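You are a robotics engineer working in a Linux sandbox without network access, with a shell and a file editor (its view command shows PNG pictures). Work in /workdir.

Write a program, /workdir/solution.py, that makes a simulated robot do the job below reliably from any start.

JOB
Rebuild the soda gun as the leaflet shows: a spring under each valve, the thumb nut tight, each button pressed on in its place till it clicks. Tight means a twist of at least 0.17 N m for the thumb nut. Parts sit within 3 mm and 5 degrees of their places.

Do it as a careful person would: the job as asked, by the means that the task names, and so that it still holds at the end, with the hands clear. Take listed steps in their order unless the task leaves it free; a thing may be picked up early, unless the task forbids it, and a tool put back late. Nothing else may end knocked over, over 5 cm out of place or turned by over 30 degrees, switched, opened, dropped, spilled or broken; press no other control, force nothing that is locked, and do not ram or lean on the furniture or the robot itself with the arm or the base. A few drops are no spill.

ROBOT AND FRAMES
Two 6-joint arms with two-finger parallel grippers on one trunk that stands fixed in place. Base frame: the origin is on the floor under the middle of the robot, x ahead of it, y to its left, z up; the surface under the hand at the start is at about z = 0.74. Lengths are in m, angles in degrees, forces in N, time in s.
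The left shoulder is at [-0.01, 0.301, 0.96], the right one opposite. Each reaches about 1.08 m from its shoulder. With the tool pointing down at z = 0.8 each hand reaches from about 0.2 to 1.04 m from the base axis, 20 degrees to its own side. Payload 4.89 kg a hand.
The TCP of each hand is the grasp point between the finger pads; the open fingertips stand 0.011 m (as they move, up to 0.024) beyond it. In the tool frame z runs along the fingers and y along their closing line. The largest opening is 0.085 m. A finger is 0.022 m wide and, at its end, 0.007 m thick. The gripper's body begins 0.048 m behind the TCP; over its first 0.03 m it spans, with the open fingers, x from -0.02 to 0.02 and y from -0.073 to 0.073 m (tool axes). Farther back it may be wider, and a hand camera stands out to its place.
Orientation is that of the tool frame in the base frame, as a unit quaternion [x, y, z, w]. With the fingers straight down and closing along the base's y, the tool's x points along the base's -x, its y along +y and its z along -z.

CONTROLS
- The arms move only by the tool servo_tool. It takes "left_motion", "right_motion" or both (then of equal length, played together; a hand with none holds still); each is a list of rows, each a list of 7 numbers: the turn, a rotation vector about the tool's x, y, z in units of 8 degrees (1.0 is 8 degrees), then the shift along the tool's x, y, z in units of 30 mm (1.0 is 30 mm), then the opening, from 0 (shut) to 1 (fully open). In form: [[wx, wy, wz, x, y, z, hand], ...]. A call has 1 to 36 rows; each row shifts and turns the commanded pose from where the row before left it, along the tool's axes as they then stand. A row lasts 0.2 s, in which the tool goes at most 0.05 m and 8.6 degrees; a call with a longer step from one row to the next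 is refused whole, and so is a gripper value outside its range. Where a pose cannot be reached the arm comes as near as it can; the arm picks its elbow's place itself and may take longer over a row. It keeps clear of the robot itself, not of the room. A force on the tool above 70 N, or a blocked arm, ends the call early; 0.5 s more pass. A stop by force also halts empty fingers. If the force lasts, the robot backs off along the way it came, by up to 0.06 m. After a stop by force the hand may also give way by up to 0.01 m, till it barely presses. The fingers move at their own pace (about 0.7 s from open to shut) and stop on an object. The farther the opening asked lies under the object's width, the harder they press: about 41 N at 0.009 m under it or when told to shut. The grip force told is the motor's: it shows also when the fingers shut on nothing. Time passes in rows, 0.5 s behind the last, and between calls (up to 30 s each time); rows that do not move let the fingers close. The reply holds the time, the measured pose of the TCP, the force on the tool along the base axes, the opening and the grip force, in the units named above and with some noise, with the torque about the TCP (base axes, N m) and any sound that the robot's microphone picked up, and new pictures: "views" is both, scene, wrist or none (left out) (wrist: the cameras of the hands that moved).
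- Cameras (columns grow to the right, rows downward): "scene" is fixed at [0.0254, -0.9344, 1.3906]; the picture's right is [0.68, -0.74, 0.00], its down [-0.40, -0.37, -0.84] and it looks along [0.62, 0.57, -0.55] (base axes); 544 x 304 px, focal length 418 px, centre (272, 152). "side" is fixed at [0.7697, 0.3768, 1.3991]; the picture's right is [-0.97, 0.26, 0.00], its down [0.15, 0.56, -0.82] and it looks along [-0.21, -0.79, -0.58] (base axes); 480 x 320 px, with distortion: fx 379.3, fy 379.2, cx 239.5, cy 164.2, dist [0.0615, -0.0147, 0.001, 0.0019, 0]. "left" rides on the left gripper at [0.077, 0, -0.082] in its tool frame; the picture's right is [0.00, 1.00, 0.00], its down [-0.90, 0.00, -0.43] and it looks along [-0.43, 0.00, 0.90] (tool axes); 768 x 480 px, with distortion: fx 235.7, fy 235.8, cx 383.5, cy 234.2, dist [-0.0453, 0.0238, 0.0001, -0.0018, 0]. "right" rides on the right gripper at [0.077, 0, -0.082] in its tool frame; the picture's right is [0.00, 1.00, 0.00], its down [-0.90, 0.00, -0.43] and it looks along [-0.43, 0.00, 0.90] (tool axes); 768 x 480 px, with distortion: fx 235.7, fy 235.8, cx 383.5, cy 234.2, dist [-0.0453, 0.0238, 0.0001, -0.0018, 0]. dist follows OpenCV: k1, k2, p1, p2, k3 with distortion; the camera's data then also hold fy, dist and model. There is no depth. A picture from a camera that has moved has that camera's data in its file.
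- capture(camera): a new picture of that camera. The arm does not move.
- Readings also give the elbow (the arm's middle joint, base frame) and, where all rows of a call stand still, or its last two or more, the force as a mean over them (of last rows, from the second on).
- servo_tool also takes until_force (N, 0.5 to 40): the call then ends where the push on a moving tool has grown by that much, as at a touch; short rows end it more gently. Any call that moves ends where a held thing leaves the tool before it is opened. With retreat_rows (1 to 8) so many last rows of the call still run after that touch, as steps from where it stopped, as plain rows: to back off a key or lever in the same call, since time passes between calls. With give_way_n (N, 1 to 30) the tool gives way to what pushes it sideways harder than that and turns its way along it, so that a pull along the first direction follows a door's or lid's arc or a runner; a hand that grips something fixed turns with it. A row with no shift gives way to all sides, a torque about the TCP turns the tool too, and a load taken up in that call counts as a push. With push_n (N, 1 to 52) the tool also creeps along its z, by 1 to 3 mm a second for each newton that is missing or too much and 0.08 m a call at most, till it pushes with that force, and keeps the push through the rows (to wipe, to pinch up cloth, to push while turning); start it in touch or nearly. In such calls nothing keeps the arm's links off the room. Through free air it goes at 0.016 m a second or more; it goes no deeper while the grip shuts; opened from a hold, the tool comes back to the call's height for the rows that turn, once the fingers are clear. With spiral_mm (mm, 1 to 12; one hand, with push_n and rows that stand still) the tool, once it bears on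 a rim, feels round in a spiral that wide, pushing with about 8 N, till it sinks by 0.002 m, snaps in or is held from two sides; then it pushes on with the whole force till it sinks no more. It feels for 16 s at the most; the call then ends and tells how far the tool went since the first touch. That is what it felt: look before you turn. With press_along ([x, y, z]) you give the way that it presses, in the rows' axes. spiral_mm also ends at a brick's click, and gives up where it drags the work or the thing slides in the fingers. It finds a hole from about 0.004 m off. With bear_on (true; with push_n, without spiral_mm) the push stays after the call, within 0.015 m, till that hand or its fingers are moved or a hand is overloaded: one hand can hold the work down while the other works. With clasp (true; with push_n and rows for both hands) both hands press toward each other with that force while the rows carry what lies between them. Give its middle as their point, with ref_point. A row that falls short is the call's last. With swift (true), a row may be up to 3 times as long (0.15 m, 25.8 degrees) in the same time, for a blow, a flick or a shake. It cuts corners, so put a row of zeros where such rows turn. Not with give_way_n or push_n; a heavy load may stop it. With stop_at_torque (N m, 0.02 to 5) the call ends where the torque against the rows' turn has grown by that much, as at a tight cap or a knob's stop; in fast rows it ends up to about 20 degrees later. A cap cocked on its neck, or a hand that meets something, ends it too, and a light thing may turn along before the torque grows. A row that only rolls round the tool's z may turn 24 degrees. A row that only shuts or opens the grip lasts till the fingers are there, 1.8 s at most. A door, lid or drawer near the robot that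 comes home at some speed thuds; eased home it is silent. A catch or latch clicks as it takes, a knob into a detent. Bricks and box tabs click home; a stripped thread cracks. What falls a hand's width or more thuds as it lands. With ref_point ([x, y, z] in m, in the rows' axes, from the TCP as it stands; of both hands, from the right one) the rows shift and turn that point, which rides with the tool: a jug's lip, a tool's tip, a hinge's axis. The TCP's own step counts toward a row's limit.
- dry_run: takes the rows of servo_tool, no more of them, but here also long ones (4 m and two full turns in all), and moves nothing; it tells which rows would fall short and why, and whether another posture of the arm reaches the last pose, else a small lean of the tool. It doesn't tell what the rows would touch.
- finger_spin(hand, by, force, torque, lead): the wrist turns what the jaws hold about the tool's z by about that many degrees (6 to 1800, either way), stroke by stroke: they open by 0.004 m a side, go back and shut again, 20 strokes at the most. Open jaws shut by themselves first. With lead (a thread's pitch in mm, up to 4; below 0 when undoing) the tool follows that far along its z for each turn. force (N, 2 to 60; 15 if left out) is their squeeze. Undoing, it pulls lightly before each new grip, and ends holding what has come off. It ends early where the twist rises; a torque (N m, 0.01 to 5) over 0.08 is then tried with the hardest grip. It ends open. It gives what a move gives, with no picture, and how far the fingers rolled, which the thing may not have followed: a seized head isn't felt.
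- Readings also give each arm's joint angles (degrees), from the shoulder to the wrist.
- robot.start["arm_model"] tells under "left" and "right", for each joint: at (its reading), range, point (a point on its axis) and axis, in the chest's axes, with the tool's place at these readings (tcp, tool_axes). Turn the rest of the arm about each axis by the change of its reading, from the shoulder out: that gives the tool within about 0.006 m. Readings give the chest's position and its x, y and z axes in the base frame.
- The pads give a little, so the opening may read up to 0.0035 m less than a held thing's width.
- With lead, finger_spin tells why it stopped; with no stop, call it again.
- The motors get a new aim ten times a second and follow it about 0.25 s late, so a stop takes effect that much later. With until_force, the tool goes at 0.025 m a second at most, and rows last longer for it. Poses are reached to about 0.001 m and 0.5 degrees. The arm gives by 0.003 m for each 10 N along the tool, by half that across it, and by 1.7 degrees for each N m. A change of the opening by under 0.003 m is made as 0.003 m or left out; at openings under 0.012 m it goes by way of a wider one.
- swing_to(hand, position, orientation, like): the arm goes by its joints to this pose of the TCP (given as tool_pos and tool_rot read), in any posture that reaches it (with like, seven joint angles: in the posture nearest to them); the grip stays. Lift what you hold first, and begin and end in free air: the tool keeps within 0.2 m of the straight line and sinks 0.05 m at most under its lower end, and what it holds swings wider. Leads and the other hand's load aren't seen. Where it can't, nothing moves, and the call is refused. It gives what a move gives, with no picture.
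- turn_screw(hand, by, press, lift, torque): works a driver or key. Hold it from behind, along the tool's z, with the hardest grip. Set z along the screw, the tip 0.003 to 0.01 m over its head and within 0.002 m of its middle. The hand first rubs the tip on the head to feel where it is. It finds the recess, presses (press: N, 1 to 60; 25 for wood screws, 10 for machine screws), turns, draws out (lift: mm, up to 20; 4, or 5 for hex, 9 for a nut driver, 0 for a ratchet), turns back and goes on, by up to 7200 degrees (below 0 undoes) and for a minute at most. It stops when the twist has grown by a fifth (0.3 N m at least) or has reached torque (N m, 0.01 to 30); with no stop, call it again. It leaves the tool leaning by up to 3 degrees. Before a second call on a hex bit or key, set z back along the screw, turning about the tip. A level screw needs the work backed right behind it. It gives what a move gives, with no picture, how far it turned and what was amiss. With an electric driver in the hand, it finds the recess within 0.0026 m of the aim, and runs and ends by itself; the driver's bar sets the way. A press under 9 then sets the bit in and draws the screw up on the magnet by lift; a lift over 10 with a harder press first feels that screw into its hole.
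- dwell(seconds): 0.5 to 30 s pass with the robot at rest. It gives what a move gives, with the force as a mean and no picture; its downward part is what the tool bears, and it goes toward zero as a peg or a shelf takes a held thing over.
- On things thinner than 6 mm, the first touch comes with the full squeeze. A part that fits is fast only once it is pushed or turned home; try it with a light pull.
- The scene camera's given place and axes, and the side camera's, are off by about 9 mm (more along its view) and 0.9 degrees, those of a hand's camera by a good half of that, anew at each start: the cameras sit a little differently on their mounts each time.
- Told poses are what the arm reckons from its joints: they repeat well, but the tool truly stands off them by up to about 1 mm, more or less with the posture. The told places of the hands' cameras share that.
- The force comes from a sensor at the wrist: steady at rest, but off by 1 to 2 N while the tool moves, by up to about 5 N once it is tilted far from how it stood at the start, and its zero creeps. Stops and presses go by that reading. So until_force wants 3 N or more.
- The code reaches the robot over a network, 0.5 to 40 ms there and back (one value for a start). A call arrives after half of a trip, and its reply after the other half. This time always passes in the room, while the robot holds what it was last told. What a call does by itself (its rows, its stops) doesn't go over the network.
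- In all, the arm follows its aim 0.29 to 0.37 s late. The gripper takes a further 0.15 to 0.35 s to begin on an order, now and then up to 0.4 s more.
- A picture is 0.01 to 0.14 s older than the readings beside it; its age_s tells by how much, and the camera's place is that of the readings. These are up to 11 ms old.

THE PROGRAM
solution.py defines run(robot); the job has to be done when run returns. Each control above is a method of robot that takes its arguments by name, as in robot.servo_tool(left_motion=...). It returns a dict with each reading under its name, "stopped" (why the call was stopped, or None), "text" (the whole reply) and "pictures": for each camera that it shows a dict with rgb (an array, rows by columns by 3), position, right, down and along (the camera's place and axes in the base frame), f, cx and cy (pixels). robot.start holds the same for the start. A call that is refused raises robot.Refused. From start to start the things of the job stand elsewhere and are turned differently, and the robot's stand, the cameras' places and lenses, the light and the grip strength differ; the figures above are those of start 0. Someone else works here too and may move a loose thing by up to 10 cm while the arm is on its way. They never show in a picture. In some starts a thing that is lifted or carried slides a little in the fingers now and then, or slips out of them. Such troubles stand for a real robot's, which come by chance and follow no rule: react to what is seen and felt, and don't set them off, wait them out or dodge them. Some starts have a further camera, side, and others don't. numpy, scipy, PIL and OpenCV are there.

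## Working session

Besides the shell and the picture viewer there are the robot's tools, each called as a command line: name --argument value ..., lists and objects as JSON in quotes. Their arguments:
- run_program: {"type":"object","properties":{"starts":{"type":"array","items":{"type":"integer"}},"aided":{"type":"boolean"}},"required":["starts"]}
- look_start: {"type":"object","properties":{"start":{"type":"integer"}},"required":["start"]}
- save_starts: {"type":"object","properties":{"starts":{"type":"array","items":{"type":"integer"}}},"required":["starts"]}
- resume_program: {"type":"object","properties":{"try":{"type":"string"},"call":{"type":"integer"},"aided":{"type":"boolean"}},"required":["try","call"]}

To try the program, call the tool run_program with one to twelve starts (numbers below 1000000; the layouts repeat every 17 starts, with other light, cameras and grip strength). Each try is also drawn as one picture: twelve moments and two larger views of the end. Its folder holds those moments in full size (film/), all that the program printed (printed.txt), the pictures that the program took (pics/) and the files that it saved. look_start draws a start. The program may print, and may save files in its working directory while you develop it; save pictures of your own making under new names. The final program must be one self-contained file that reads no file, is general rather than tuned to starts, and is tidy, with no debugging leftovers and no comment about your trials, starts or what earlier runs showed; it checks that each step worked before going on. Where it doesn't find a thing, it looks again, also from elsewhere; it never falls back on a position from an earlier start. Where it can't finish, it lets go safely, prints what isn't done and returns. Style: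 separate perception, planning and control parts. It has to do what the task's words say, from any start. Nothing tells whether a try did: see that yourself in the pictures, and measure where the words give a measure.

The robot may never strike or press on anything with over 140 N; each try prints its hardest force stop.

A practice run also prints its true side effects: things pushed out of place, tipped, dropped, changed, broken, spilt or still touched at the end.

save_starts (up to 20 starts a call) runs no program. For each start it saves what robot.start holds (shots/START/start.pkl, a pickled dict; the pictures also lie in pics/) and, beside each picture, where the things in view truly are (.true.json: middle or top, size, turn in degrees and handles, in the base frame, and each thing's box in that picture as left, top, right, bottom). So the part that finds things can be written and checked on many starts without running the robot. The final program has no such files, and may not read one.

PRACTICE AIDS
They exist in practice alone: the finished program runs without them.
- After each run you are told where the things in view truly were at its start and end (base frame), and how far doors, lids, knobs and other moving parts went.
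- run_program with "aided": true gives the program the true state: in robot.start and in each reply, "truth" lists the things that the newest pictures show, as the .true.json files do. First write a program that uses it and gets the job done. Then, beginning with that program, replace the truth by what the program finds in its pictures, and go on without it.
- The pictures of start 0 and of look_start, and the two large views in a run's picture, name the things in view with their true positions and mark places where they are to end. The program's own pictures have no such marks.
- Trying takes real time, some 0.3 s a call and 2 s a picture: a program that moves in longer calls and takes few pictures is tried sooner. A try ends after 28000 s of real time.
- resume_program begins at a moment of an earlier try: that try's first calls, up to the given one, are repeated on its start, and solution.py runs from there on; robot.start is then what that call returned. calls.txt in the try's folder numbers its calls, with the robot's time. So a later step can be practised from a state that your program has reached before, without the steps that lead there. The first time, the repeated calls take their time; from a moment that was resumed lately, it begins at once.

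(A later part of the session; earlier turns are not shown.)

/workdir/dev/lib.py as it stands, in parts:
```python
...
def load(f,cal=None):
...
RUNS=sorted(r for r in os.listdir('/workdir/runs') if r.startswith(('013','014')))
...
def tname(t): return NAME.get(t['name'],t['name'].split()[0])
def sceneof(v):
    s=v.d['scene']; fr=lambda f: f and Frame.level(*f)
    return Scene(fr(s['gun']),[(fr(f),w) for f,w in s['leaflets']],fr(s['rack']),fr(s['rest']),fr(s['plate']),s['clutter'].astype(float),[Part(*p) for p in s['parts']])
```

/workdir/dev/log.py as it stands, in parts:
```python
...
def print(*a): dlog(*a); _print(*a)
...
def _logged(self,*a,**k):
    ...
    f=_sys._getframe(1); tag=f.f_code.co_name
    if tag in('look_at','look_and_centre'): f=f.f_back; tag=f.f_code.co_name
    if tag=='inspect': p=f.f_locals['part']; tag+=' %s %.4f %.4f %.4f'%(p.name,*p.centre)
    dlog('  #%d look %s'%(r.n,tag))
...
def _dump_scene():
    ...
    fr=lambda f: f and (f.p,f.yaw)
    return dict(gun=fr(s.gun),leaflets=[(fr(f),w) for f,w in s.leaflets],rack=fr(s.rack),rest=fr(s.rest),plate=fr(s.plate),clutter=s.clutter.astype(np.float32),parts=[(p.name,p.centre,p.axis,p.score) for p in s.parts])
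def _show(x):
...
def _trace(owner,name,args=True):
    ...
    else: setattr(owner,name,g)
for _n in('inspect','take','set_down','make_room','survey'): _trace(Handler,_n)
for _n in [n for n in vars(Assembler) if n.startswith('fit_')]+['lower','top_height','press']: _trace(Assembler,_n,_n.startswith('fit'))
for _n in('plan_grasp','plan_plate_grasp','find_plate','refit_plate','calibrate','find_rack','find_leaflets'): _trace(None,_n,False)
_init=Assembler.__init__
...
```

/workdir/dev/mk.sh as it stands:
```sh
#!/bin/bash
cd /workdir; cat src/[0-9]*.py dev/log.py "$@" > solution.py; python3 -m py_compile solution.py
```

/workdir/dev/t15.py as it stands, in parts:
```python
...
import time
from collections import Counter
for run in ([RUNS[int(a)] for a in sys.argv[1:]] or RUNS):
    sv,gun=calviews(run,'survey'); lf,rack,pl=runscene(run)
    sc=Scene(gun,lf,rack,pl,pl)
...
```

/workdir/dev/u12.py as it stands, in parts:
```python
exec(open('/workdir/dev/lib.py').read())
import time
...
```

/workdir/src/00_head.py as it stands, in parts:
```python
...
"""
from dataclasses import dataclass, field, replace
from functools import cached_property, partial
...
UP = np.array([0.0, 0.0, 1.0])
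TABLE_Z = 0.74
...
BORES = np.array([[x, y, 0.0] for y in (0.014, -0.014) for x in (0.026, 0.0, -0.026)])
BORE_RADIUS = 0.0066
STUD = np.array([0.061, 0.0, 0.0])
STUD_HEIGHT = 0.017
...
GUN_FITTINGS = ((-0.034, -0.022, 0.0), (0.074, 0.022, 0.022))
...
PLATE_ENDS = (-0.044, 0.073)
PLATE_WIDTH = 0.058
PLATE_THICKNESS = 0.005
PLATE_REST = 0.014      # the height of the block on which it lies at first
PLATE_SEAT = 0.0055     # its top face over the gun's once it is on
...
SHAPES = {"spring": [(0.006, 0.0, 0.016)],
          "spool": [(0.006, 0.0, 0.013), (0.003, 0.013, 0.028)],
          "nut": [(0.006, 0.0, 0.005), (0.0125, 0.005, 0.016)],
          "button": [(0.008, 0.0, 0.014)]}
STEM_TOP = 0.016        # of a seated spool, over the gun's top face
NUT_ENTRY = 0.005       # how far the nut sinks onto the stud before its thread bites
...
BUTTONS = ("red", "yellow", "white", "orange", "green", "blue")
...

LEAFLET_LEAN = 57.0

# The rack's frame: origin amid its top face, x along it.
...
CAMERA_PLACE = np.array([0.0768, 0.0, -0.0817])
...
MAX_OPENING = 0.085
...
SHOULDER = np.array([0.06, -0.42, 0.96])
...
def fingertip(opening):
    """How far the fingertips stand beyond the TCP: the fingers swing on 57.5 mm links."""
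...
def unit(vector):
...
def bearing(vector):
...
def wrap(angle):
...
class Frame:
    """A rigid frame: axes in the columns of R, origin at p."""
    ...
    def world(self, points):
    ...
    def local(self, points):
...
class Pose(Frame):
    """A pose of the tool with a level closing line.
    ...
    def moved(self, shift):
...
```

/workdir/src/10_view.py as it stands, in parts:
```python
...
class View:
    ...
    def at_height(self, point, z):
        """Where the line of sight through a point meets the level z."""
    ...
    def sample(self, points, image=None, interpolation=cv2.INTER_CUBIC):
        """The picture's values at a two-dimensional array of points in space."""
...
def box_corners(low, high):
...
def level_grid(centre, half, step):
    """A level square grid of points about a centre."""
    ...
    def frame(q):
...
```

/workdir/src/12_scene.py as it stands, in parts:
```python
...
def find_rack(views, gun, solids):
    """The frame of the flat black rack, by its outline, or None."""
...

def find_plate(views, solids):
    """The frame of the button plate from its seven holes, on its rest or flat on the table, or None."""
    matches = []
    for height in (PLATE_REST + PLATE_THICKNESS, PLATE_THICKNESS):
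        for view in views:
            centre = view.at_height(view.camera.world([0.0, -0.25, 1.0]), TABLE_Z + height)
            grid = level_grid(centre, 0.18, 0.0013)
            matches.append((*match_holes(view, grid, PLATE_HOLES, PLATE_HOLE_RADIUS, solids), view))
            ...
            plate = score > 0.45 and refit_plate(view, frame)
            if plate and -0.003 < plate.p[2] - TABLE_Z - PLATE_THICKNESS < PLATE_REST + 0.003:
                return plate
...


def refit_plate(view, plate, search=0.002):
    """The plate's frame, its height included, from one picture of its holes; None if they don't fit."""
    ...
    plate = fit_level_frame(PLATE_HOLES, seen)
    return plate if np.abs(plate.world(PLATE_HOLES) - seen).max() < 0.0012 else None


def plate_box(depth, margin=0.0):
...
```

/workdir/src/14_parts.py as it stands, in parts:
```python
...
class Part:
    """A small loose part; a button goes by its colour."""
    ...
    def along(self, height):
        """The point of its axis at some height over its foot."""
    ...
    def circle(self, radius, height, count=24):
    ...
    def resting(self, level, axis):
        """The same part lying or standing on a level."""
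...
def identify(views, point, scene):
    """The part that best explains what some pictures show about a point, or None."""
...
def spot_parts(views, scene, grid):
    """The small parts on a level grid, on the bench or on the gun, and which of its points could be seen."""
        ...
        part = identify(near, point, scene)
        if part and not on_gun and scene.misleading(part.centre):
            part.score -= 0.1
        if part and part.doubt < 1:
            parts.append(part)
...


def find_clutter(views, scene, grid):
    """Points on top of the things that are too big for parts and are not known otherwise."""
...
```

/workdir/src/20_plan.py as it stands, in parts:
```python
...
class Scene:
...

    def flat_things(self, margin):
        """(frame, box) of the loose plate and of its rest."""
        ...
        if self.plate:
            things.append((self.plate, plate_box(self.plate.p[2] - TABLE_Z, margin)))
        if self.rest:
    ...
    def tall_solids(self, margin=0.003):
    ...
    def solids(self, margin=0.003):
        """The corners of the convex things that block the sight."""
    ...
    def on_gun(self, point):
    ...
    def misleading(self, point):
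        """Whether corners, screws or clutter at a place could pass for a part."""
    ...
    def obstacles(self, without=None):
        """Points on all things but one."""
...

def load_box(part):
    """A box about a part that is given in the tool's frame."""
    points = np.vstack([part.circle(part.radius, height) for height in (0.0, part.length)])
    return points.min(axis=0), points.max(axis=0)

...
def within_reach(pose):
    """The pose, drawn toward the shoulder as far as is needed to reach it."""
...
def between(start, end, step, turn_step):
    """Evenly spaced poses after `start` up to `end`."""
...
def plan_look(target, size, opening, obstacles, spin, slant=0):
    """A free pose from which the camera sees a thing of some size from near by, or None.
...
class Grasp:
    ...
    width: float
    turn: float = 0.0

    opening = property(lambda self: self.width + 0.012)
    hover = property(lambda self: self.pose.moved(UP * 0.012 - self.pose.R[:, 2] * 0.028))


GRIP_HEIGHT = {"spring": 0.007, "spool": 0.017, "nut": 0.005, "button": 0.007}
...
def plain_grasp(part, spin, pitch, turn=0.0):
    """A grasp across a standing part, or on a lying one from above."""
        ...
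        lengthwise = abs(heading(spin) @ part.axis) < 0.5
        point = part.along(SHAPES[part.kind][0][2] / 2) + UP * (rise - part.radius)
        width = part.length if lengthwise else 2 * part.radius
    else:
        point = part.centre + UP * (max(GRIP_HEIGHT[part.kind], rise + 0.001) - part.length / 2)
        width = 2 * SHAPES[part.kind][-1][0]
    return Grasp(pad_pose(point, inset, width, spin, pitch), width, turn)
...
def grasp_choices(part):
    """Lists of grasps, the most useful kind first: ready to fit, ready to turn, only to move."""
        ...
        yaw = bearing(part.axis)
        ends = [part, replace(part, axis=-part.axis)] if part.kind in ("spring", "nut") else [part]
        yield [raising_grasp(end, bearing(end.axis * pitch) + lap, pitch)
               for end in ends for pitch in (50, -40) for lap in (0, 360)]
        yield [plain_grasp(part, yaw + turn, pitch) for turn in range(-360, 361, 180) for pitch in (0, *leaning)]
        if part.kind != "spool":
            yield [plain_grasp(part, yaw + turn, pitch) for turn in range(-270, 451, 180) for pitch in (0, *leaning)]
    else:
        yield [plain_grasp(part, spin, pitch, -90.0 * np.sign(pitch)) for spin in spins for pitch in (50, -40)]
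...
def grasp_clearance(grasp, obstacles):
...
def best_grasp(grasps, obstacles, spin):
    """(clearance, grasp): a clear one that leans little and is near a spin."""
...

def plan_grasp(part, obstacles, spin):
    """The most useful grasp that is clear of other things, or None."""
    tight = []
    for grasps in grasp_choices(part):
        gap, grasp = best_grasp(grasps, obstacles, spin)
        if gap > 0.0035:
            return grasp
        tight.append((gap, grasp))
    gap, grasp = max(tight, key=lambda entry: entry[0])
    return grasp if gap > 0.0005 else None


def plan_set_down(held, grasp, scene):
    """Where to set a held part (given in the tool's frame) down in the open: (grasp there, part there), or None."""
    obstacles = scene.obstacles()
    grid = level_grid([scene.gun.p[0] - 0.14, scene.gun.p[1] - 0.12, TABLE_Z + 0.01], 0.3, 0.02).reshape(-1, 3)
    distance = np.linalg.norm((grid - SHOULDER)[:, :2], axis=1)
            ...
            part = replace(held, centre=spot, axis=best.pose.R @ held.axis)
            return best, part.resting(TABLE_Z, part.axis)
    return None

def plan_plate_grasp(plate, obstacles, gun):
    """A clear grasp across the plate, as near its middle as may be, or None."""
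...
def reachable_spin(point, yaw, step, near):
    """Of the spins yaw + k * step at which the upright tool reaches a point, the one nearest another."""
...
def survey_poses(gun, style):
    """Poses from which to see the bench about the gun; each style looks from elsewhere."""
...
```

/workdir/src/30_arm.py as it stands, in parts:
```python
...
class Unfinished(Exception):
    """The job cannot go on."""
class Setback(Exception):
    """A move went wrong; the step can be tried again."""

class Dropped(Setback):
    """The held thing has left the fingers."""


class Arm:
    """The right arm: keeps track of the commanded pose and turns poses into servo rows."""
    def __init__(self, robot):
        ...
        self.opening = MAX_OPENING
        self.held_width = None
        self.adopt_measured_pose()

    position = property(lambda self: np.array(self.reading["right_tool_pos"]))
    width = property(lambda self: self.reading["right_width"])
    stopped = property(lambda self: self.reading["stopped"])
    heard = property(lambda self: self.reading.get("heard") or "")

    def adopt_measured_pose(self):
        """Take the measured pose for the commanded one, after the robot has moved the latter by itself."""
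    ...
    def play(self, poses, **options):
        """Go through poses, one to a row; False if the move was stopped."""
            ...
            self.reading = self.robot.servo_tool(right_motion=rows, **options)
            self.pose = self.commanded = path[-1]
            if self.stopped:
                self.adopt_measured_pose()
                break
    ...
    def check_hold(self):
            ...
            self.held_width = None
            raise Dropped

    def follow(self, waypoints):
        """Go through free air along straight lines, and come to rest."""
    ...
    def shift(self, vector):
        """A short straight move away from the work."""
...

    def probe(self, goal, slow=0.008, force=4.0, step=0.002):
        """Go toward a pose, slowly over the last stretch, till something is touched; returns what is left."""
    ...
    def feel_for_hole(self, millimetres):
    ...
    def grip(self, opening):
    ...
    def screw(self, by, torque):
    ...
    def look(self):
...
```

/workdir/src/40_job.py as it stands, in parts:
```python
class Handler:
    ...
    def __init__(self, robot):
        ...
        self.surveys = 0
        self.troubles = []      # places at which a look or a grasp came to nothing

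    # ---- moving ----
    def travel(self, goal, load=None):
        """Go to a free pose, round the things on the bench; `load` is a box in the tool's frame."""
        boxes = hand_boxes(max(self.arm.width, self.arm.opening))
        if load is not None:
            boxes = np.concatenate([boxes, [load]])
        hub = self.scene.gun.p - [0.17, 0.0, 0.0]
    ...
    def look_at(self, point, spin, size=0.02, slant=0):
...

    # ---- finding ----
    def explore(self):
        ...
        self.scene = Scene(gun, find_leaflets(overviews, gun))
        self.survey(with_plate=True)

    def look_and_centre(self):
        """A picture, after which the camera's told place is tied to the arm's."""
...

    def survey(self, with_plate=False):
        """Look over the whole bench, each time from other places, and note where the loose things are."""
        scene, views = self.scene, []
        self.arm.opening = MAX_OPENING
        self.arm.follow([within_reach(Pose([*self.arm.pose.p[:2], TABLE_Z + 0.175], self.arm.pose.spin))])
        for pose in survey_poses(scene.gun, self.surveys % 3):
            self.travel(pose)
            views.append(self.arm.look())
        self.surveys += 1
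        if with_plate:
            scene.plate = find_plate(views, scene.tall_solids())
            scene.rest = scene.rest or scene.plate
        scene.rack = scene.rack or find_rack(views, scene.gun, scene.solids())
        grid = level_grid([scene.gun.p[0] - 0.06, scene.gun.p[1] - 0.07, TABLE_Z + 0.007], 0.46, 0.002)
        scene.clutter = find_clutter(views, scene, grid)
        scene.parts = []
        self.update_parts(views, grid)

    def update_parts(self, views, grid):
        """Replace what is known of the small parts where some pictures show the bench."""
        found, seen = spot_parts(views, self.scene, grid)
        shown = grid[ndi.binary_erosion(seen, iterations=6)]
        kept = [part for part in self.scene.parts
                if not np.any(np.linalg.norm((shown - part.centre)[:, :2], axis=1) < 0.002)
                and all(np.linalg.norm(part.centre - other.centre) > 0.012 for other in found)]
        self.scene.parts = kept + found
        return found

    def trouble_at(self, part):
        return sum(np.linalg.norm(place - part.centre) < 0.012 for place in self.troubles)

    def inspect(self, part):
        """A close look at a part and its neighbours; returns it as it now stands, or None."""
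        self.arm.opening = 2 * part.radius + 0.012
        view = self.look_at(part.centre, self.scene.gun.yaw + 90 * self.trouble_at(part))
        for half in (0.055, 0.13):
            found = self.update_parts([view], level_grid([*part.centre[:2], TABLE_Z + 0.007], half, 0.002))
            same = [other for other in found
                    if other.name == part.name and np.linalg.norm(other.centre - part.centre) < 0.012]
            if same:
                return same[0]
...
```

```bash
cd /workdir; python3 - <<'E'
f='src/14_parts.py'; s=open(f).read()
s=s.replace('''        if part and not on_gun and scene.misleading(part.centre):
            part.score -= 0.1
''','')
s+='''

def bore_contrast(view, gun, bore):
    """The brightness of the darker and of the brightest parts of a bore, as shares of the face round it."""
    grid = level_grid(np.zeros(3), 0.011, 0.0004)
    gray, radius = view.sample(gun.world(grid + bore)), np.linalg.norm(grid, axis=-1)
    face = np.median(gray[(radius > 0.008) & (radius < 0.011)])
    return (np.percentile(gray[radius < BORE_RADIUS - 0.0007], [30, 97]) + 3) / (face + 3)


def bore_holds(view, gun, bore, name):
    """Whether a picture from above shows a glinting spring, or a pale spool, in a bore."""
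    darker, brightest = bore_contrast(view, gun, bore)
    return brightest > 1.0 if name == "spring" else darker > 1.2
'''
open(f,'w').write(s)

f='src/12_scene.py'; s=open(f).read()
s=s.replace('''def find_plate(views, solids):
    """The frame of the button plate from its seven holes, on its rest or flat on the table, or None."""
    matches = []
    for height in (PLATE_REST + PLATE_THICKNESS, PLATE_THICKNESS):
        for view in views:
            centre = view.at_height(view.camera.world([0.0, -0.25, 1.0]), TABLE_Z + height)
''','''def find_plate(views, solids, levels=(TABLE_Z + PLATE_REST, TABLE_Z)):
    """The frame of the button plate from its seven holes, as it lies at about one of some levels, or None."""
    matches = []
    for level in levels:
        for view in views:
            centre = view.at_height(view.camera.world([0.0, -0.25, 1.0]), level + PLATE_THICKNESS)
''').replace("if plate and -0.003 < plate.p[2] - TABLE_Z - PLATE_THICKNESS < PLATE_REST + 0.003:","if plate and min(levels) - 0.004 < plate.p[2] - PLATE_THICKNESS < max(levels) + 0.004:")
s=s.replace(".max() < 0.0012 else None",".max() < 0.0016 else None")
open(f,'w').write(s)

f='src/20_plan.py'; s=open(f).read()
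s=s.replace('''            things.append((self.plate, plate_box(self.plate.p[2] - TABLE_Z, margin)))''','''            things.append((self.plate, plate_box(min(self.plate.p[2] - TABLE_Z, 0.02), margin)))''')
s=s.replace('''    turn: float = 0.0

    opening = property(lambda self: self.width + 0.012)
''','''    turn: float = 0.0
    slack: float = 0.012

    opening = property(lambda self: self.width + self.slack)
''')
s=s.replace('''        point = part.along(SHAPES[part.kind][0][2] / 2) + UP * (rise - part.radius)
        width = part.length if lengthwise else 2 * part.radius
''','''        point = (part.centre if lengthwise else part.along(np.mean(part.body[1:]))) + UP * (rise - part.radius)
        width = part.length if lengthwise else 2 * part.radius
''')
s=s.replace('''        point = part.centre + UP * (max(GRIP_HEIGHT[part.kind], rise + 0.001) - part.length / 2)
''','''        height = GRIP_HEIGHT[part.kind] if part.upright else 0.0
        point = part.centre + UP * (max(height, rise + 0.001) - part.length / 2)
''')
s=s.replace('''if part.kind in ("spring", "nut") else [part]''','''if part.kind == "spring" else [part]''')
s=s.replace('''        yield [plain_grasp(part, yaw + turn, pitch) for turn in range(-360, 361, 180) for pitch in (0, *leaning)]
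        if part.kind != "spool":
            yield [plain_grasp(part, yaw + turn, pitch) for turn in range(-270, 451, 180) for pitch in (0, *leaning)]
''','''        for across in (0, 90):
            yield [plain_grasp(part, yaw + across + turn, pitch)
                   for turn in range(-360, 361, 180) for pitch in (0, *leaning)]
''')
a=s.index("def plan_grasp("); b=s.index("def plan_set_down")
s=s[:a]+'''def plan_grasp(part, obstacles, spin):
    """The most useful grasp that is clear of other things, if need be with the fingers barely open; or None."""
    for slack in (0.012, 0.006):
        tight = []
        for grasps in grasp_choices(part):
            gap, grasp = best_grasp([replace(grasp, slack=slack) for grasp in grasps], obstacles, spin)
            if gap > 0.0035:
                return grasp
            tight.append((gap, grasp))
        gap, grasp = max(tight, key=lambda entry: entry[0])
        if gap > 0.0005:
            return grasp
    return None


'''+s[b:]
s=s.replace('''            return best, part.resting(TABLE_Z, part.axis)
''','''            return best, part.resting(TABLE_Z, part.axis)
''')
s=s.replace('''def load_box(part):
    """A box about a part that is given in the tool's frame."""
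    points = np.vstack([part.circle(part.radius, height) for height in (0.0, part.length)])
''','''def load_box(held):
    """A box about a small part or the plate, given in the tool's frame."""
    if isinstance(held, Part):
        points = np.vstack([held.circle(held.radius, height) for height in (0.0, held.length)])
    else:
        points = held.world(box_corners(*plate_box(PLATE_THICKNESS)))
''')
open(f,'w').write(s)

f='src/30_arm.py'; s=open(f).read()
s=s.replace('''class Dropped(Setback):
    """The held thing has left the fingers."""


''','').replace("            raise Dropped\n",'            raise Setback("the held thing has left the fingers")\n')
s=s.replace('''        self.held_width = None
        self.adopt_measured_pose()

    position''','''        self.held_width = None
        self.clicks = 0
        self.adopt_measured_pose()

    position''')
s=s.replace('''    heard = property(lambda self: self.reading.get("heard") or "")
''','')
s=s.replace('''            self.pose = self.commanded = path[-1]
''','''            self.pose = self.commanded = path[-1]
            self.clicks += any(sound in str(self.reading.get("heard")) for sound in ("snap", "click"))
''')
s=s.replace('''    def probe(self''','''    def rise_to(self, z):
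        if self.pose.p[2] < z:
            self.shift(UP * (z - self.pose.p[2]))

    def probe(self''')
open(f,'w').write(s)

f='src/40_job.py'; s=open(f).read()
a=s.index("    def survey(self")
head=s[:a]
head=head.replace('''        self.troubles = []      # places at which a look or a grasp came to nothing
''','''        self.troubles = []      # places at which a look or a grasp came to nothing
        self.first_seen = []    # the parts as they were laid out
        self.held = None        # the thing taken last, in the tool's frame, till it is let go
        self.grasp = None
''')
head=head.replace('''    def travel(self, goal, load=None):
        """Go to a free pose, round the things on the bench; `load` is a box in the tool's frame."""''','''    def travel(self, goal):
        """Go to a free pose, round the things on the bench."""''').replace('''        if load is not None:
            boxes = np.concatenate([boxes, [load]])''','''        if self.held:
            boxes = np.concatenate([boxes, [load_box(self.held)]])''')
head=head.replace('''        self.survey(with_plate=True)
''','''        self.survey(with_plate=True)
        self.first_seen = list(self.scene.parts)
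''')
head=head.replace('''    # ---- finding ----''','''    def look_round(self, point, spin, size=0.02):
        """Slanting pictures of a place from four sides."""
        return [self.look_at(point, turn, size, slant=40) for turn in sorted(wrap(spin + np.arange(0, 360, 90)))]

    # ---- finding ----''')
body='''    def survey(self, with_plate=False):
        """Look over the whole bench, each time from other places, and note where the loose things are."""
        scene, views = self.scene, []
        self.arm.opening = MAX_OPENING
        self.arm.follow([within_reach(Pose([*self.arm.pose.p[:2], TABLE_Z + 0.175], self.arm.pose.spin))])
        for pose in survey_poses(scene.gun, self.surveys % 3):
            self.travel(pose)
            views.append(self.arm.look())
        self.surveys += 1
        if with_plate:
            scene.plate = find_plate(views, scene.tall_solids())
            scene.rest = scene.rest or scene.plate
        scene.rack = scene.rack or find_rack(views, scene.gun, scene.solids())
        grid = level_grid([scene.gun.p[0] - 0.06, scene.gun.p[1] - 0.07, TABLE_Z + 0.007], 0.46, 0.002)
        scene.clutter = find_clutter(views, scene, grid)
        self.update_parts(views, grid)

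    def update_parts(self, views, grid):
        """Replace what is known of the small parts where some pictures show the bench."""
        found, seen = spot_parts(views, self.scene, grid)
        shown = grid[ndi.binary_erosion(seen, iterations=6)]
        self.scene.parts = [part for part in self.scene.parts
                            if not np.any(np.linalg.norm((shown - part.centre)[:, :2], axis=1) < 0.002)]
        for part in found:
            self.scene.note(part)

    def trouble_at(self, part):
        return sum(np.linalg.norm(place - part.centre) < 0.012 for place in self.troubles)

    def inspect(self, part):
        """A close look at a part and its neighbours; returns it as it now is, or None.

        One picture from above will do for a part that plainly stands where it stood at first.
        """
        scene = self.scene
        self.arm.opening = 2 * part.radius + 0.012
        views = [self.look_at(part.centre, scene.gun.yaw + 90 * self.trouble_at(part))]
        fresh = identify(views, part.centre, scene)
        if fresh and fresh.score > 0.4 and not (
                fresh.upright and fresh.doubt < 0 and not self.trouble_at(part)
                and any(np.linalg.norm(fresh.centre - other.centre) < 0.004 for other in self.first_seen)):
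            views += self.look_round(fresh.centre, bearing(fresh.axis))
            fresh = identify(views, fresh.centre, scene)
        found = fresh and fresh.doubt < 1 and fresh.name == part.name
        self.update_parts(views[:1], level_grid([*part.centre[:2], TABLE_Z + 0.007], 0.055 if found else 0.13, 0.002))
        scene.forget(part)
        if fresh and fresh.doubt < 1:
            scene.note(fresh)
        return fresh if found else None

    def find(self, name):
        """A part of some name that has just been seen from close by."""
        def rank(part):
            doubt = max(part.doubt, 0.3) + 0.6 * self.scene.misleading(part.centre)
            return -1.0 if self.scene.on_gun(part.centre) else doubt + 0.5 * self.trouble_at(part)

        for surveys, patience in enumerate((0.85, 1.1, 1.7, 2.5)):
            if surveys:
                self.survey()
            while known := [part for part in self.scene.parts
                            if part.name == name and rank(part) < patience and self.trouble_at(part) < 5]:
                part = min(known, key=lambda part: (rank(part), np.linalg.norm(part.centre - SHOULDER)))
                try:
                    if fresh := self.inspect(part):
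                        return fresh
                except Setback:
                    self.arm.shift(UP * 0.02)
                self.troubles.append(part.centre)
        raise Unfinished(f"no {name} was found that can be taken")

    # ---- grasping ----
    def take(self, held, grasp, squeeze=0.0):
        """Close on a thing and lift it; False if it isn't there or something is in the way."""
        arm = self.arm
        arm.opening = grasp.opening
        self.travel(grasp.hover)
        if arm.probe(grasp.pose, slow=0.0) < 0.0025 and -0.003 < arm.grip(squeeze) - grasp.width < 0.0018:
            self.held, self.grasp, arm.held_width = held, grasp, grasp.width
            return True
        arm.grip(grasp.opening)
        arm.play(between(arm.pose, grasp.hover, 0.012, 8))
        return False

    def lift(self):
        clear = self.grasp.pose.moved(UP * 0.007)
        self.arm.play(between(self.arm.pose, clear, 0.007, 8) + between(clear, self.grasp.hover, 0.012, 8))

    def let_go(self, slack):
        self.held = None
        self.arm.grip(self.grasp.width + slack)

    def pick(self, part):
        """Lift a part that has just been seen; None if there is no room for the hand, False if it is missed."""
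        grasp = plan_grasp(part, self.scene.obstacles(without=part), self.scene.gun.yaw)
        if grasp is None:
            return None
        self.scene.forget(part)
        try:
            self.take(replace(part, centre=grasp.pose.local(part.centre), axis=part.axis @ grasp.pose.R), grasp)
        finally:
            if not self.held:
                self.scene.note(part)
        if self.held:
            self.lift()
        return bool(self.held)

    def fetch(self, name):
        """Bring a part into the upright hand.

        A part that lies, or that the upright hand cannot get at, is first stood up in the open.
        """
        for _ in range(12):
            part = self.find(name)
            picked = self.pick(part)
            if picked and part.upright and self.grasp.pose.pitch == 0:
                return
            if picked:
                self.put_away()
            elif picked is False or not self.make_room(part):
                self.troubles.append(part.centre)
        raise Unfinished(f"the {name} could not be picked up")

    def make_room(self, part):
        """Set aside a neighbour that is in the way of a part; False if there is none."""
        scene = self.scene
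        others = [other for other in scene.parts if other is not part and other.doubt < 0.5
                  and np.linalg.norm(other.centre - part.centre) < 0.17]
        if not plan_grasp(part, replace(scene, parts=[]).obstacles(), scene.gun.yaw):
            return False
        for other in sorted(others, key=lambda other: np.linalg.norm(other.centre - part.centre)):
            if plan_grasp(other, scene.obstacles(without=other), scene.gun.yaw):
                other = self.inspect(other)
                if other and self.pick(other):
                    self.put_away()
                    return True
                break
        return False

    def fetch_plate(self):
        """Bring the plate into the hand; False if that has to be tried again."""
        scene = self.scene
        if scene.plate is None:
            self.survey(with_plate=True)
            return False
        self.arm.opening = PLATE_WIDTH + 0.012
        view = self.look_at(scene.plate.world([np.mean(PLATE_ENDS), 0.0, 0.0]), wrap(scene.plate.yaw), 0.052)
        plate = scene.plate = find_plate([view], [], (scene.plate.p[2] - PLATE_THICKNESS, TABLE_Z))
        grasp = plate and plan_plate_grasp(plate, scene.obstacles(without=plate), scene.gun)
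        if not grasp or not self.take(Frame(grasp.pose.R.T @ plate.R, grasp.pose.local(plate.p)), grasp, 0.04):
            return False
        scene.plate = None
        self.lift()
        return True

    def put_away(self):
        """Set the held part on an open piece of the table, or the plate back where it lay."""
        held, there = self.held, self.grasp
        if isinstance(held, Part):
            there, part = plan_set_down(held, there, self.scene) or (None, None)
        if there is None:
            raise Unfinished("there is no room to set a part down")
        self.travel(there.pose.moved(UP * 0.03))
        self.arm.probe(there.pose.moved(-UP * 0.002))
        self.let_go(there.slack)
        self.arm.shift(there.hover.p - there.pose.p)
        if isinstance(held, Part):
            self.scene.note(part)
        else:
            self.scene.plate = Frame(there.pose.R @ held.R, there.pose.world(held.p))


class Assembler:
    """The steps of the leaflet."""

    def __init__(self, robot):
        self.hands = Handler(robot)
        self.arm = self.hands.arm
        self.todo = list(STEPS)

    scene = property(lambda self: self.hands.scene)
    gun = property(lambda self: self.hands.scene.gun)

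    def work(self):
        self.hands.explore()
        failures = Counter()
        while self.todo:
            step = name, bore = self.todo[0]
            try:
                self.recover()
                if step in self.todo and self.fit(name, bore):
                    self.todo.remove(step)
                    if name in ("spring", "spool") and name not in dict(self.todo):
                        self.check_bores(name)
            except Setback:
                self.arm.shift(UP * 0.02)
            failures[step] += step in self.todo
            if failures[step] > 8:
                raise Unfinished(f"the {name} would not go in place")

    # ---- checking and recovering ----
    def look_at_gun(self):
        self.arm.opening = PLATE_WIDTH
        return self.hands.look_at(self.gun.world([0.01, 0.0, 0.0]), self.gun.yaw, 0.045)

    def check_bores(self, name):
        """See which bores hold a spring, or a spool, and put the list of steps right."""
        view = self.look_at_gun()
        empty = [(name, k) for k, bore in enumerate(BORES) if not bore_holds(view, self.gun, bore, name)]
        self.todo = empty + [step for step in self.todo if step[0] != name]
        if name == "spool":
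            self.scene.fitted = [self.seated(name, bore) for k, bore in enumerate(BORES) if (name, k) not in empty]
        return view

    def seated(self, name, place):
        """A part as it stands when it is fitted at a place of the gun."""
        part = Part(name, self.gun.world(place), score=1.0)
        return part.resting(self.gun.p[2] + (STEM_TOP - part.length if name == "spool" else PLATE_SEAT), UP)

    def recover(self):
        """Deal with what a failed try has left: a thing still in the hand, or one that fell."""
        hands, held = self.hands, self.hands.held
        if held is None:
            return
        if self.arm.held_width:
            self.arm.rise_to(self.gun.p[2] + 0.075)
            return hands.put_away()
        hands.held = None
        self.arm.shift(UP * 0.02)
        if np.linalg.norm((self.arm.pose.p - self.gun.p)[:2]) < 0.2:
            self.search_gun(held.name if isinstance(held, Part) else "plate")

    def search_gun(self, name):
        """See whether a thing that fell has come to rest on the gun, in a place of its kind or loose."""
        scene, top = self.scene, self.gun.p[2]
        in_turn = name == self.todo[0][0]
        view = self.check_bores(name) if in_turn and name in ("spring", "spool") else self.look_at_gun()
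        if name == "plate":
            scene.plate = find_plate([view], [], (top + STEM_TOP, top))
            return
        views = [view] + self.hands.look_round(self.gun.world([0.01, 0.0, 0.0]), self.gun.yaw + 45, 0.03)
        loose = spot_on_gun(views, scene, name)
        if loose and in_turn and name in BUTTONS and loose.upright and np.linalg.norm(
                (self.gun.local(loose.centre) - BORES[self.todo[0][1]])[:2]) < 0.003:
            if self.press_button(name, self.todo[0][1]):
                self.todo.pop(0)
                return
        if loose:
            scene.note(loose)

    # ---- fitting ----
    def fit(self, name, bore):
        """One step; False if it has to be tried again."""
        if name == "plate":
            return self.hands.fetch_plate() and self.fit_plate()
        self.hands.fetch(name)
        if name == "nut":
            return self.fit_nut()
        return self.fit_button(name, bore) if name in BUTTONS else self.fit_valve_part(name, bore)

    def rise(self):
        self.arm.rise_to(self.gun.p[2] + 0.075)

    def contact_pose(self, place):
        """The pose in which the held thing's foot, or the plate's underside, is at a place of the gun."""
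        held, point = self.hands.held, self.gun.world(place)
        if isinstance(held, Part):
            foot, spin, step = held.along(0.0), self.gun.yaw, 180
        else:
            foot, step = held.world(-UP * PLATE_THICKNESS), 360
            spin = self.gun.yaw - bearing(Pose(np.zeros(3)).R @ held.R[:, 0])
        spin = reachable_spin(point + UP * 0.06, spin, step, self.arm.pose.spin)
        return Pose(point - Pose(np.zeros(3), spin).world(foot), spin)

    def hover(self, place):
        self.hands.travel(self.contact_pose([*place[:2], GUN_FITTINGS[1][2] + 0.012]))

    def enter(self, place, depth, least, spiral=4):
        """Lower the held thing by up to `depth` past its first contact at a place; True if it went the `least` way.

        If it stays on the rim, the hand feels round for the way in.
        """
        self.hover(place)
        contact = self.contact_pose(place)
        self.arm.probe(contact.moved(-UP * depth), slow=depth + 0.005)
        if contact.p[2] - self.arm.position[2] < least:
            self.arm.feel_for_hole(spiral)
        return contact.p[2] - self.arm.position[2] >= least

    def touch(self, place):
        """Set the shut fingertips on what stands at a place of the gun; returns its height over the top face."""
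        self.arm.opening = 0.0
        point = self.gun.world(place)
        spin = reachable_spin(point + UP * 0.06, self.gun.yaw, 90, self.arm.pose.spin)
        self.hands.travel(Pose(point + UP * (fingertip(0.0) + 0.045), spin))
        self.arm.grip(0.0)
        self.arm.probe(Pose(point + UP * (fingertip(0.0) + 0.014), spin), slow=0.016)
        return self.arm.position[2] - fingertip(0.0) - self.gun.p[2]

    def press(self, force):
        self.arm.probe(self.arm.pose.moved(-UP * 0.012), slow=0.012, force=force, step=0.001)

    def fit_valve_part(self, name, bore):
        depth, least = (0.0065, 0.004) if name == "spring" else (0.0155, 0.006)
        if not self.enter(BORES[bore], depth, least, spiral=5):
            return False
        self.hands.let_go(0.008)
        self.rise()
        if name == "spool":
            self.scene.fitted.append(self.seated(name, BORES[bore]))
        return True

    def fit_plate(self):
        hands, place = self.hands, UP * STEM_TOP
        self.hover(place)
        view = self.arm.look()
        if seen := refit_plate(view, Frame(view.tool.R @ hands.held.R, view.tool.world(hands.held.p)), 0.003):
            hands.held = Frame(view.tool.R.T @ seen.R, view.tool.local(seen.p))
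        if not self.enter(place, 0.018, 0.006):
            return False
        hands.let_go(0.012)
        self.rise()
        self.scene.covered = True
        return True

    def fit_nut(self):
        if not self.enter(STUD + UP * STUD_HEIGHT, 2 * NUT_ENTRY, 0.003, spiral=5):
            return False
        self.hands.held = None
        tight = any(self.arm.screw(1800, torque) for torque in (0.28, 0.28, 0.28, 0.23, 0.2))
        self.rise()
        nut = self.seated("nut", STUD)
        height = self.touch(STUD)
        self.rise()
        if not tight or abs(height - PLATE_SEAT - nut.length) > 0.002:
            raise Unfinished("the thumb nut is not tight on the plate")
        self.scene.fitted.append(nut)
        return True

    def fit_button(self, name, bore):
        clicks = self.arm.clicks
        if not self.enter(BORES[bore] + UP * STEM_TOP, 0.012, 0.005):
            return False
        self.press(16)
        self.hands.let_go(0.006)
        self.rise()
        if self.arm.clicks > clicks:
            self.scene.fitted.append(self.seated(name, BORES[bore]))
        elif not self.press_button(name, bore):
            self.search_gun(name)
            return False
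        return True

    def press_button(self, name, bore):
        """Press a button that sits on its stem with the fingertips; True if it clicks or is found to be home."""
        clicks, button = self.arm.clicks, self.seated(name, BORES[bore])
        self.touch(BORES[bore])
        self.press(22)
        self.rise()
        home = self.arm.clicks > clicks or abs(self.touch(BORES[bore]) - PLATE_SEAT - button.length) < 0.0015
        self.rise()
        if home:
            self.scene.fitted.append(button)
        return home

    def leave(self):
        """Set down what is still held and take the hand away from the work."""
        with suppress(Unfinished, Setback, self.hands.robot.Refused):
            if self.arm.held_width:
                self.recover()
        with suppress(Setback, self.hands.robot.Refused):
            self.hands.held = None
            self.arm.grip(min(self.arm.width + 0.008, MAX_OPENING))
            self.arm.rise_to(TABLE_Z + 0.17)
            if self.scene:
                self.hands.travel(Pose([self.gun.p[0] - 0.2, self.gun.p[1], TABLE_Z + 0.26]))


def run(robot):
    assembler = Assembler(robot)
    try:
        assembler.work()
    except (Unfinished, Setback, robot.Refused) as reason:
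        left = ", ".join(f"{name} button" if name in BUTTONS else name if bore is None else f"{name} {bore + 1}"
                         for name, bore in assembler.todo)
        print(f"Stopped: {reason}. Not done: {left}.")
    assembler.leave()
'''
open(f,'w').write(head+body)

f='src/00_head.py'; s=open(f).read()
s=s.replace("from dataclasses import","from collections import Counter\nfrom contextlib import suppress\nfrom dataclasses import")
s=s.replace('''
LEAFLET_LEAN''','''# The steps of the leaflet: what goes on, and at which bore.
STEPS = ([(name, k) for name in ("spring", "spool") for k in range(6)] + [("plate", None), ("nut", None)]
         + [(colour, k) for k, colour in enumerate(BUTTONS)])

LEAFLET_LEAN''')
open(f,'w').write(s)

f='src/20_plan.py'; s=open(f).read()
s=s.replace('''    def flat_things(self''','''    def forget(self, part):
        """Strike out whatever is known at a part's place."""
        self.parts = [other for other in self.parts if np.linalg.norm(other.centre - part.centre) > 0.0115]

    def note(self, part):
        self.forget(part)
        self.parts.append(part)

    def flat_things(self''')
open(f,'w').write(s)

f='src/14_parts.py'; s=open(f).read()
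s=s.replace('''def find_clutter''','''def spot_on_gun(views, scene, name):
    """The part of some name that is loose on top of the gun, or None."""
    def fitted(part):
        gaps = np.linalg.norm((scene.gun.world(BORES) - part.centre)[:, :2], axis=1)
        return not part.lying and part.kind in ("spring", "spool") and gaps.min() < 0.005

    parts, _ = spot_parts(views, scene, level_grid(scene.gun.world([0.015, 0.0, 0.008]), 0.07, 0.002))
    parts = [identify(views, part.centre, scene) for part in parts if not fitted(part)]
    return min((part for part in parts if part and part.name == name and part.doubt < 1 and not fitted(part)),
               key=lambda part: part.doubt, default=None)


def find_clutter''')
open(f,'w').write(s)

f='dev/log.py'; s=open(f).read()
s=s.replace("for _n in('inspect','take','set_down','make_room','survey')","for _n in('inspect','pick','fetch_plate','put_away','make_room','survey')")
s=s.replace("[n for n in vars(Assembler) if n.startswith('fit_')]+['lower','top_height','press']: _trace(Assembler,_n,_n.startswith('fit'))","['fit','enter','touch','press_button','check_bores','search_gun']: _trace(Assembler,_n,_n in('fit','search_gun'))")
s=s.replace("for _n in('plan_grasp',","for _n in('spot_on_gun','bore_contrast','plan_grasp',")
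s=s.replace("    if tag in('look_at','look_and_centre'): f=f.f_back; tag=f.f_code.co_name\n","    while tag in('look_at','look_and_centre','look_round','<listcomp>','look_at_gun','g'): f=f.f_back; tag=f.f_code.co_name\n")
s=s.replace("parts=[(p.name,p.centre,p.axis,p.score) for p in s.parts])","parts=[(p.name,p.centre,p.axis,p.score) for p in s.parts],fitted=[(p.name,p.centre,p.axis,p.score) for p in s.fitted],covered=s.covered)")
open(f,'w').write(s)
f='dev/lib.py'; s=open(f).read()
s=s.replace("[Part(*p) for p in s['parts']])","[Part(*p) for p in s['parts']],[Part(*p) for p in s.get('fitted',[])],s.get('covered',False))")
s=s.replace("def sceneof(v):\n    s=v.d['scene'];","def sceneof(v):\n    s=v if isinstance(v,dict) else v.d['scene'];")
open(f,'w').write(s)
E
cat > dev/u13.py <<'E'
exec(open('/workdir/dev/lib.py').read())
import time
sel=[int(a) for a in sys.argv[1:]]
for r in RUNS:
    L=int(r[-4:])%17
    if sel and L not in sel: continue
    sc=sceneof(pickle.load(open(f'runs/{r}/scene2.pkl','rb'))); t=time.time(); out=[]
    real=[p for n,c in (('spring',6),('spool',6),('nut',1))+tuple((b,1) for b in BUTTONS) for p in [q for q in sc.parts if q.name==n][:c]]
    for p in real:
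        ob=sc.obstacles(without=p); g=plan_grasp(p,ob,sc.gun.yaw); lk=plan_look(p.centre,0.02,2*p.radius+0.012,sc.obstacles(),sc.gun.yaw)
        lean=lk and np.degrees(np.arccos(unit(lk.world(CAMERA_PLACE)-p.centre)[2]))
        if g is None or g.pose.pitch or g.slack<0.01 or lk is None or lean>20 or grasp_clearance(g,ob)<0.0035: out.append('%s%s g=%s lean=%s'%(p.name,p.centre[:2].round(3),g and 's%.0f p%.0f sl%.0f gap%.1f'%(g.pose.spin,g.pose.pitch,g.slack*1e3,1e3*grasp_clearance(g,ob)),lean and round(lean)))
    g=plan_plate_grasp(sc.plate,sc.obstacles(without=sc.plate),sc.gun)
    lk=plan_look(sc.plate.world([np.mean(PLATE_ENDS),0,0]),0.052,0.07,sc.obstacles(),wrap(sc.plate.yaw))
    print(L,'%.0fs'%(time.time()-t),'plate',g and (sc.plate.local(g.pose.p)[0]-np.mean(PLATE_ENDS)).round(3),lk and (round(lk.spin),lk.pitch),' | '.join(out),flush=True)
    sc.plate=None; lk=plan_look(sc.gun.world([0.01,0,0]),0.045,0.058,sc.obstacles(),sc.gun.yaw)
    if lk is None or np.linalg.norm(lk.world(CAMERA_PLACE)-sc.gun.world([0.01,0,0.135]))>0.03: print('  gunlook',lk and (lk.world(CAMERA_PLACE)-sc.gun.p,lk.spin,lk.pitch))
E
dev/mk.sh; python3 dev/u13.py
```

```text
0 3s plate -0.0 (5, 0.0) spool[ 0.703 -0.179] g=s89 p50 sl12 gap3.6 lean=0.0
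1 4s plate -0.0 (0, 0.0) spool[ 0.662 -0.133] g=s91 p50 sl12 gap3.7 lean=0.0
2 3s plate -0.045 (4, 0.0) spring[ 0.928 -0.076] g=s-20 p-40 sl12 gap4.6 lean=0.0
3 3s plate 0.035 (7, 0.0) spring[ 0.788 -0.343] g=s-21 p10 sl12 gap7.4 lean=0.0
4 3s plate -0.0 (-4, 0.0) 
5 8s plate 0.025 (-9, 0.0) green[ 0.734 -0.339] g=s0 p-30 sl12 gap8.2 lean=0.0
6 13s plate -0.0 (5, 0.0) spring[ 0.738 -0.236] g=s-90 p0 sl12 gap3.4 lean=0.0 | spring[ 0.922 -0.047] g=s-140 p10 sl12 gap10.5 lean=0.0 | spool[ 0.966 -0.052] g=s-150 p20 sl12 gap12.4 lean=0.0 | spool[ 1.037 -0.044] g=None lean=50 | yellow[ 0.786 -0.169] g=s0 p-40 sl12 gap8.7 lean=0.0
7 3s plate -0.0 (-54, 0.0) 
8 3s plate -0.0 (13, 0.0) 
9 3s plate -0.0 (26, 0.0) 
10 4s plate -0.0 (29, 0.0) 
11 3s plate -0.0 (-21, 0.0) 
12 3s plate -0.0 (7, 0.0) 
13 3s plate -0.0 (-23, 0.0) white[ 0.971 -0.252] g=s-120 p10 sl12 gap11.3 lean=0.0
14 2s plate -0.0 (-20, 0.0) 
15 2s plate -0.0 (-7, 0.0) spring[ 1.085 -0.697] g=None lean=None
16 6s plate 0.0 (-25, 0.0) spring[ 0.783 -0.27 ] g=s0 p-30 sl12 gap8.7 lean=0.0
```

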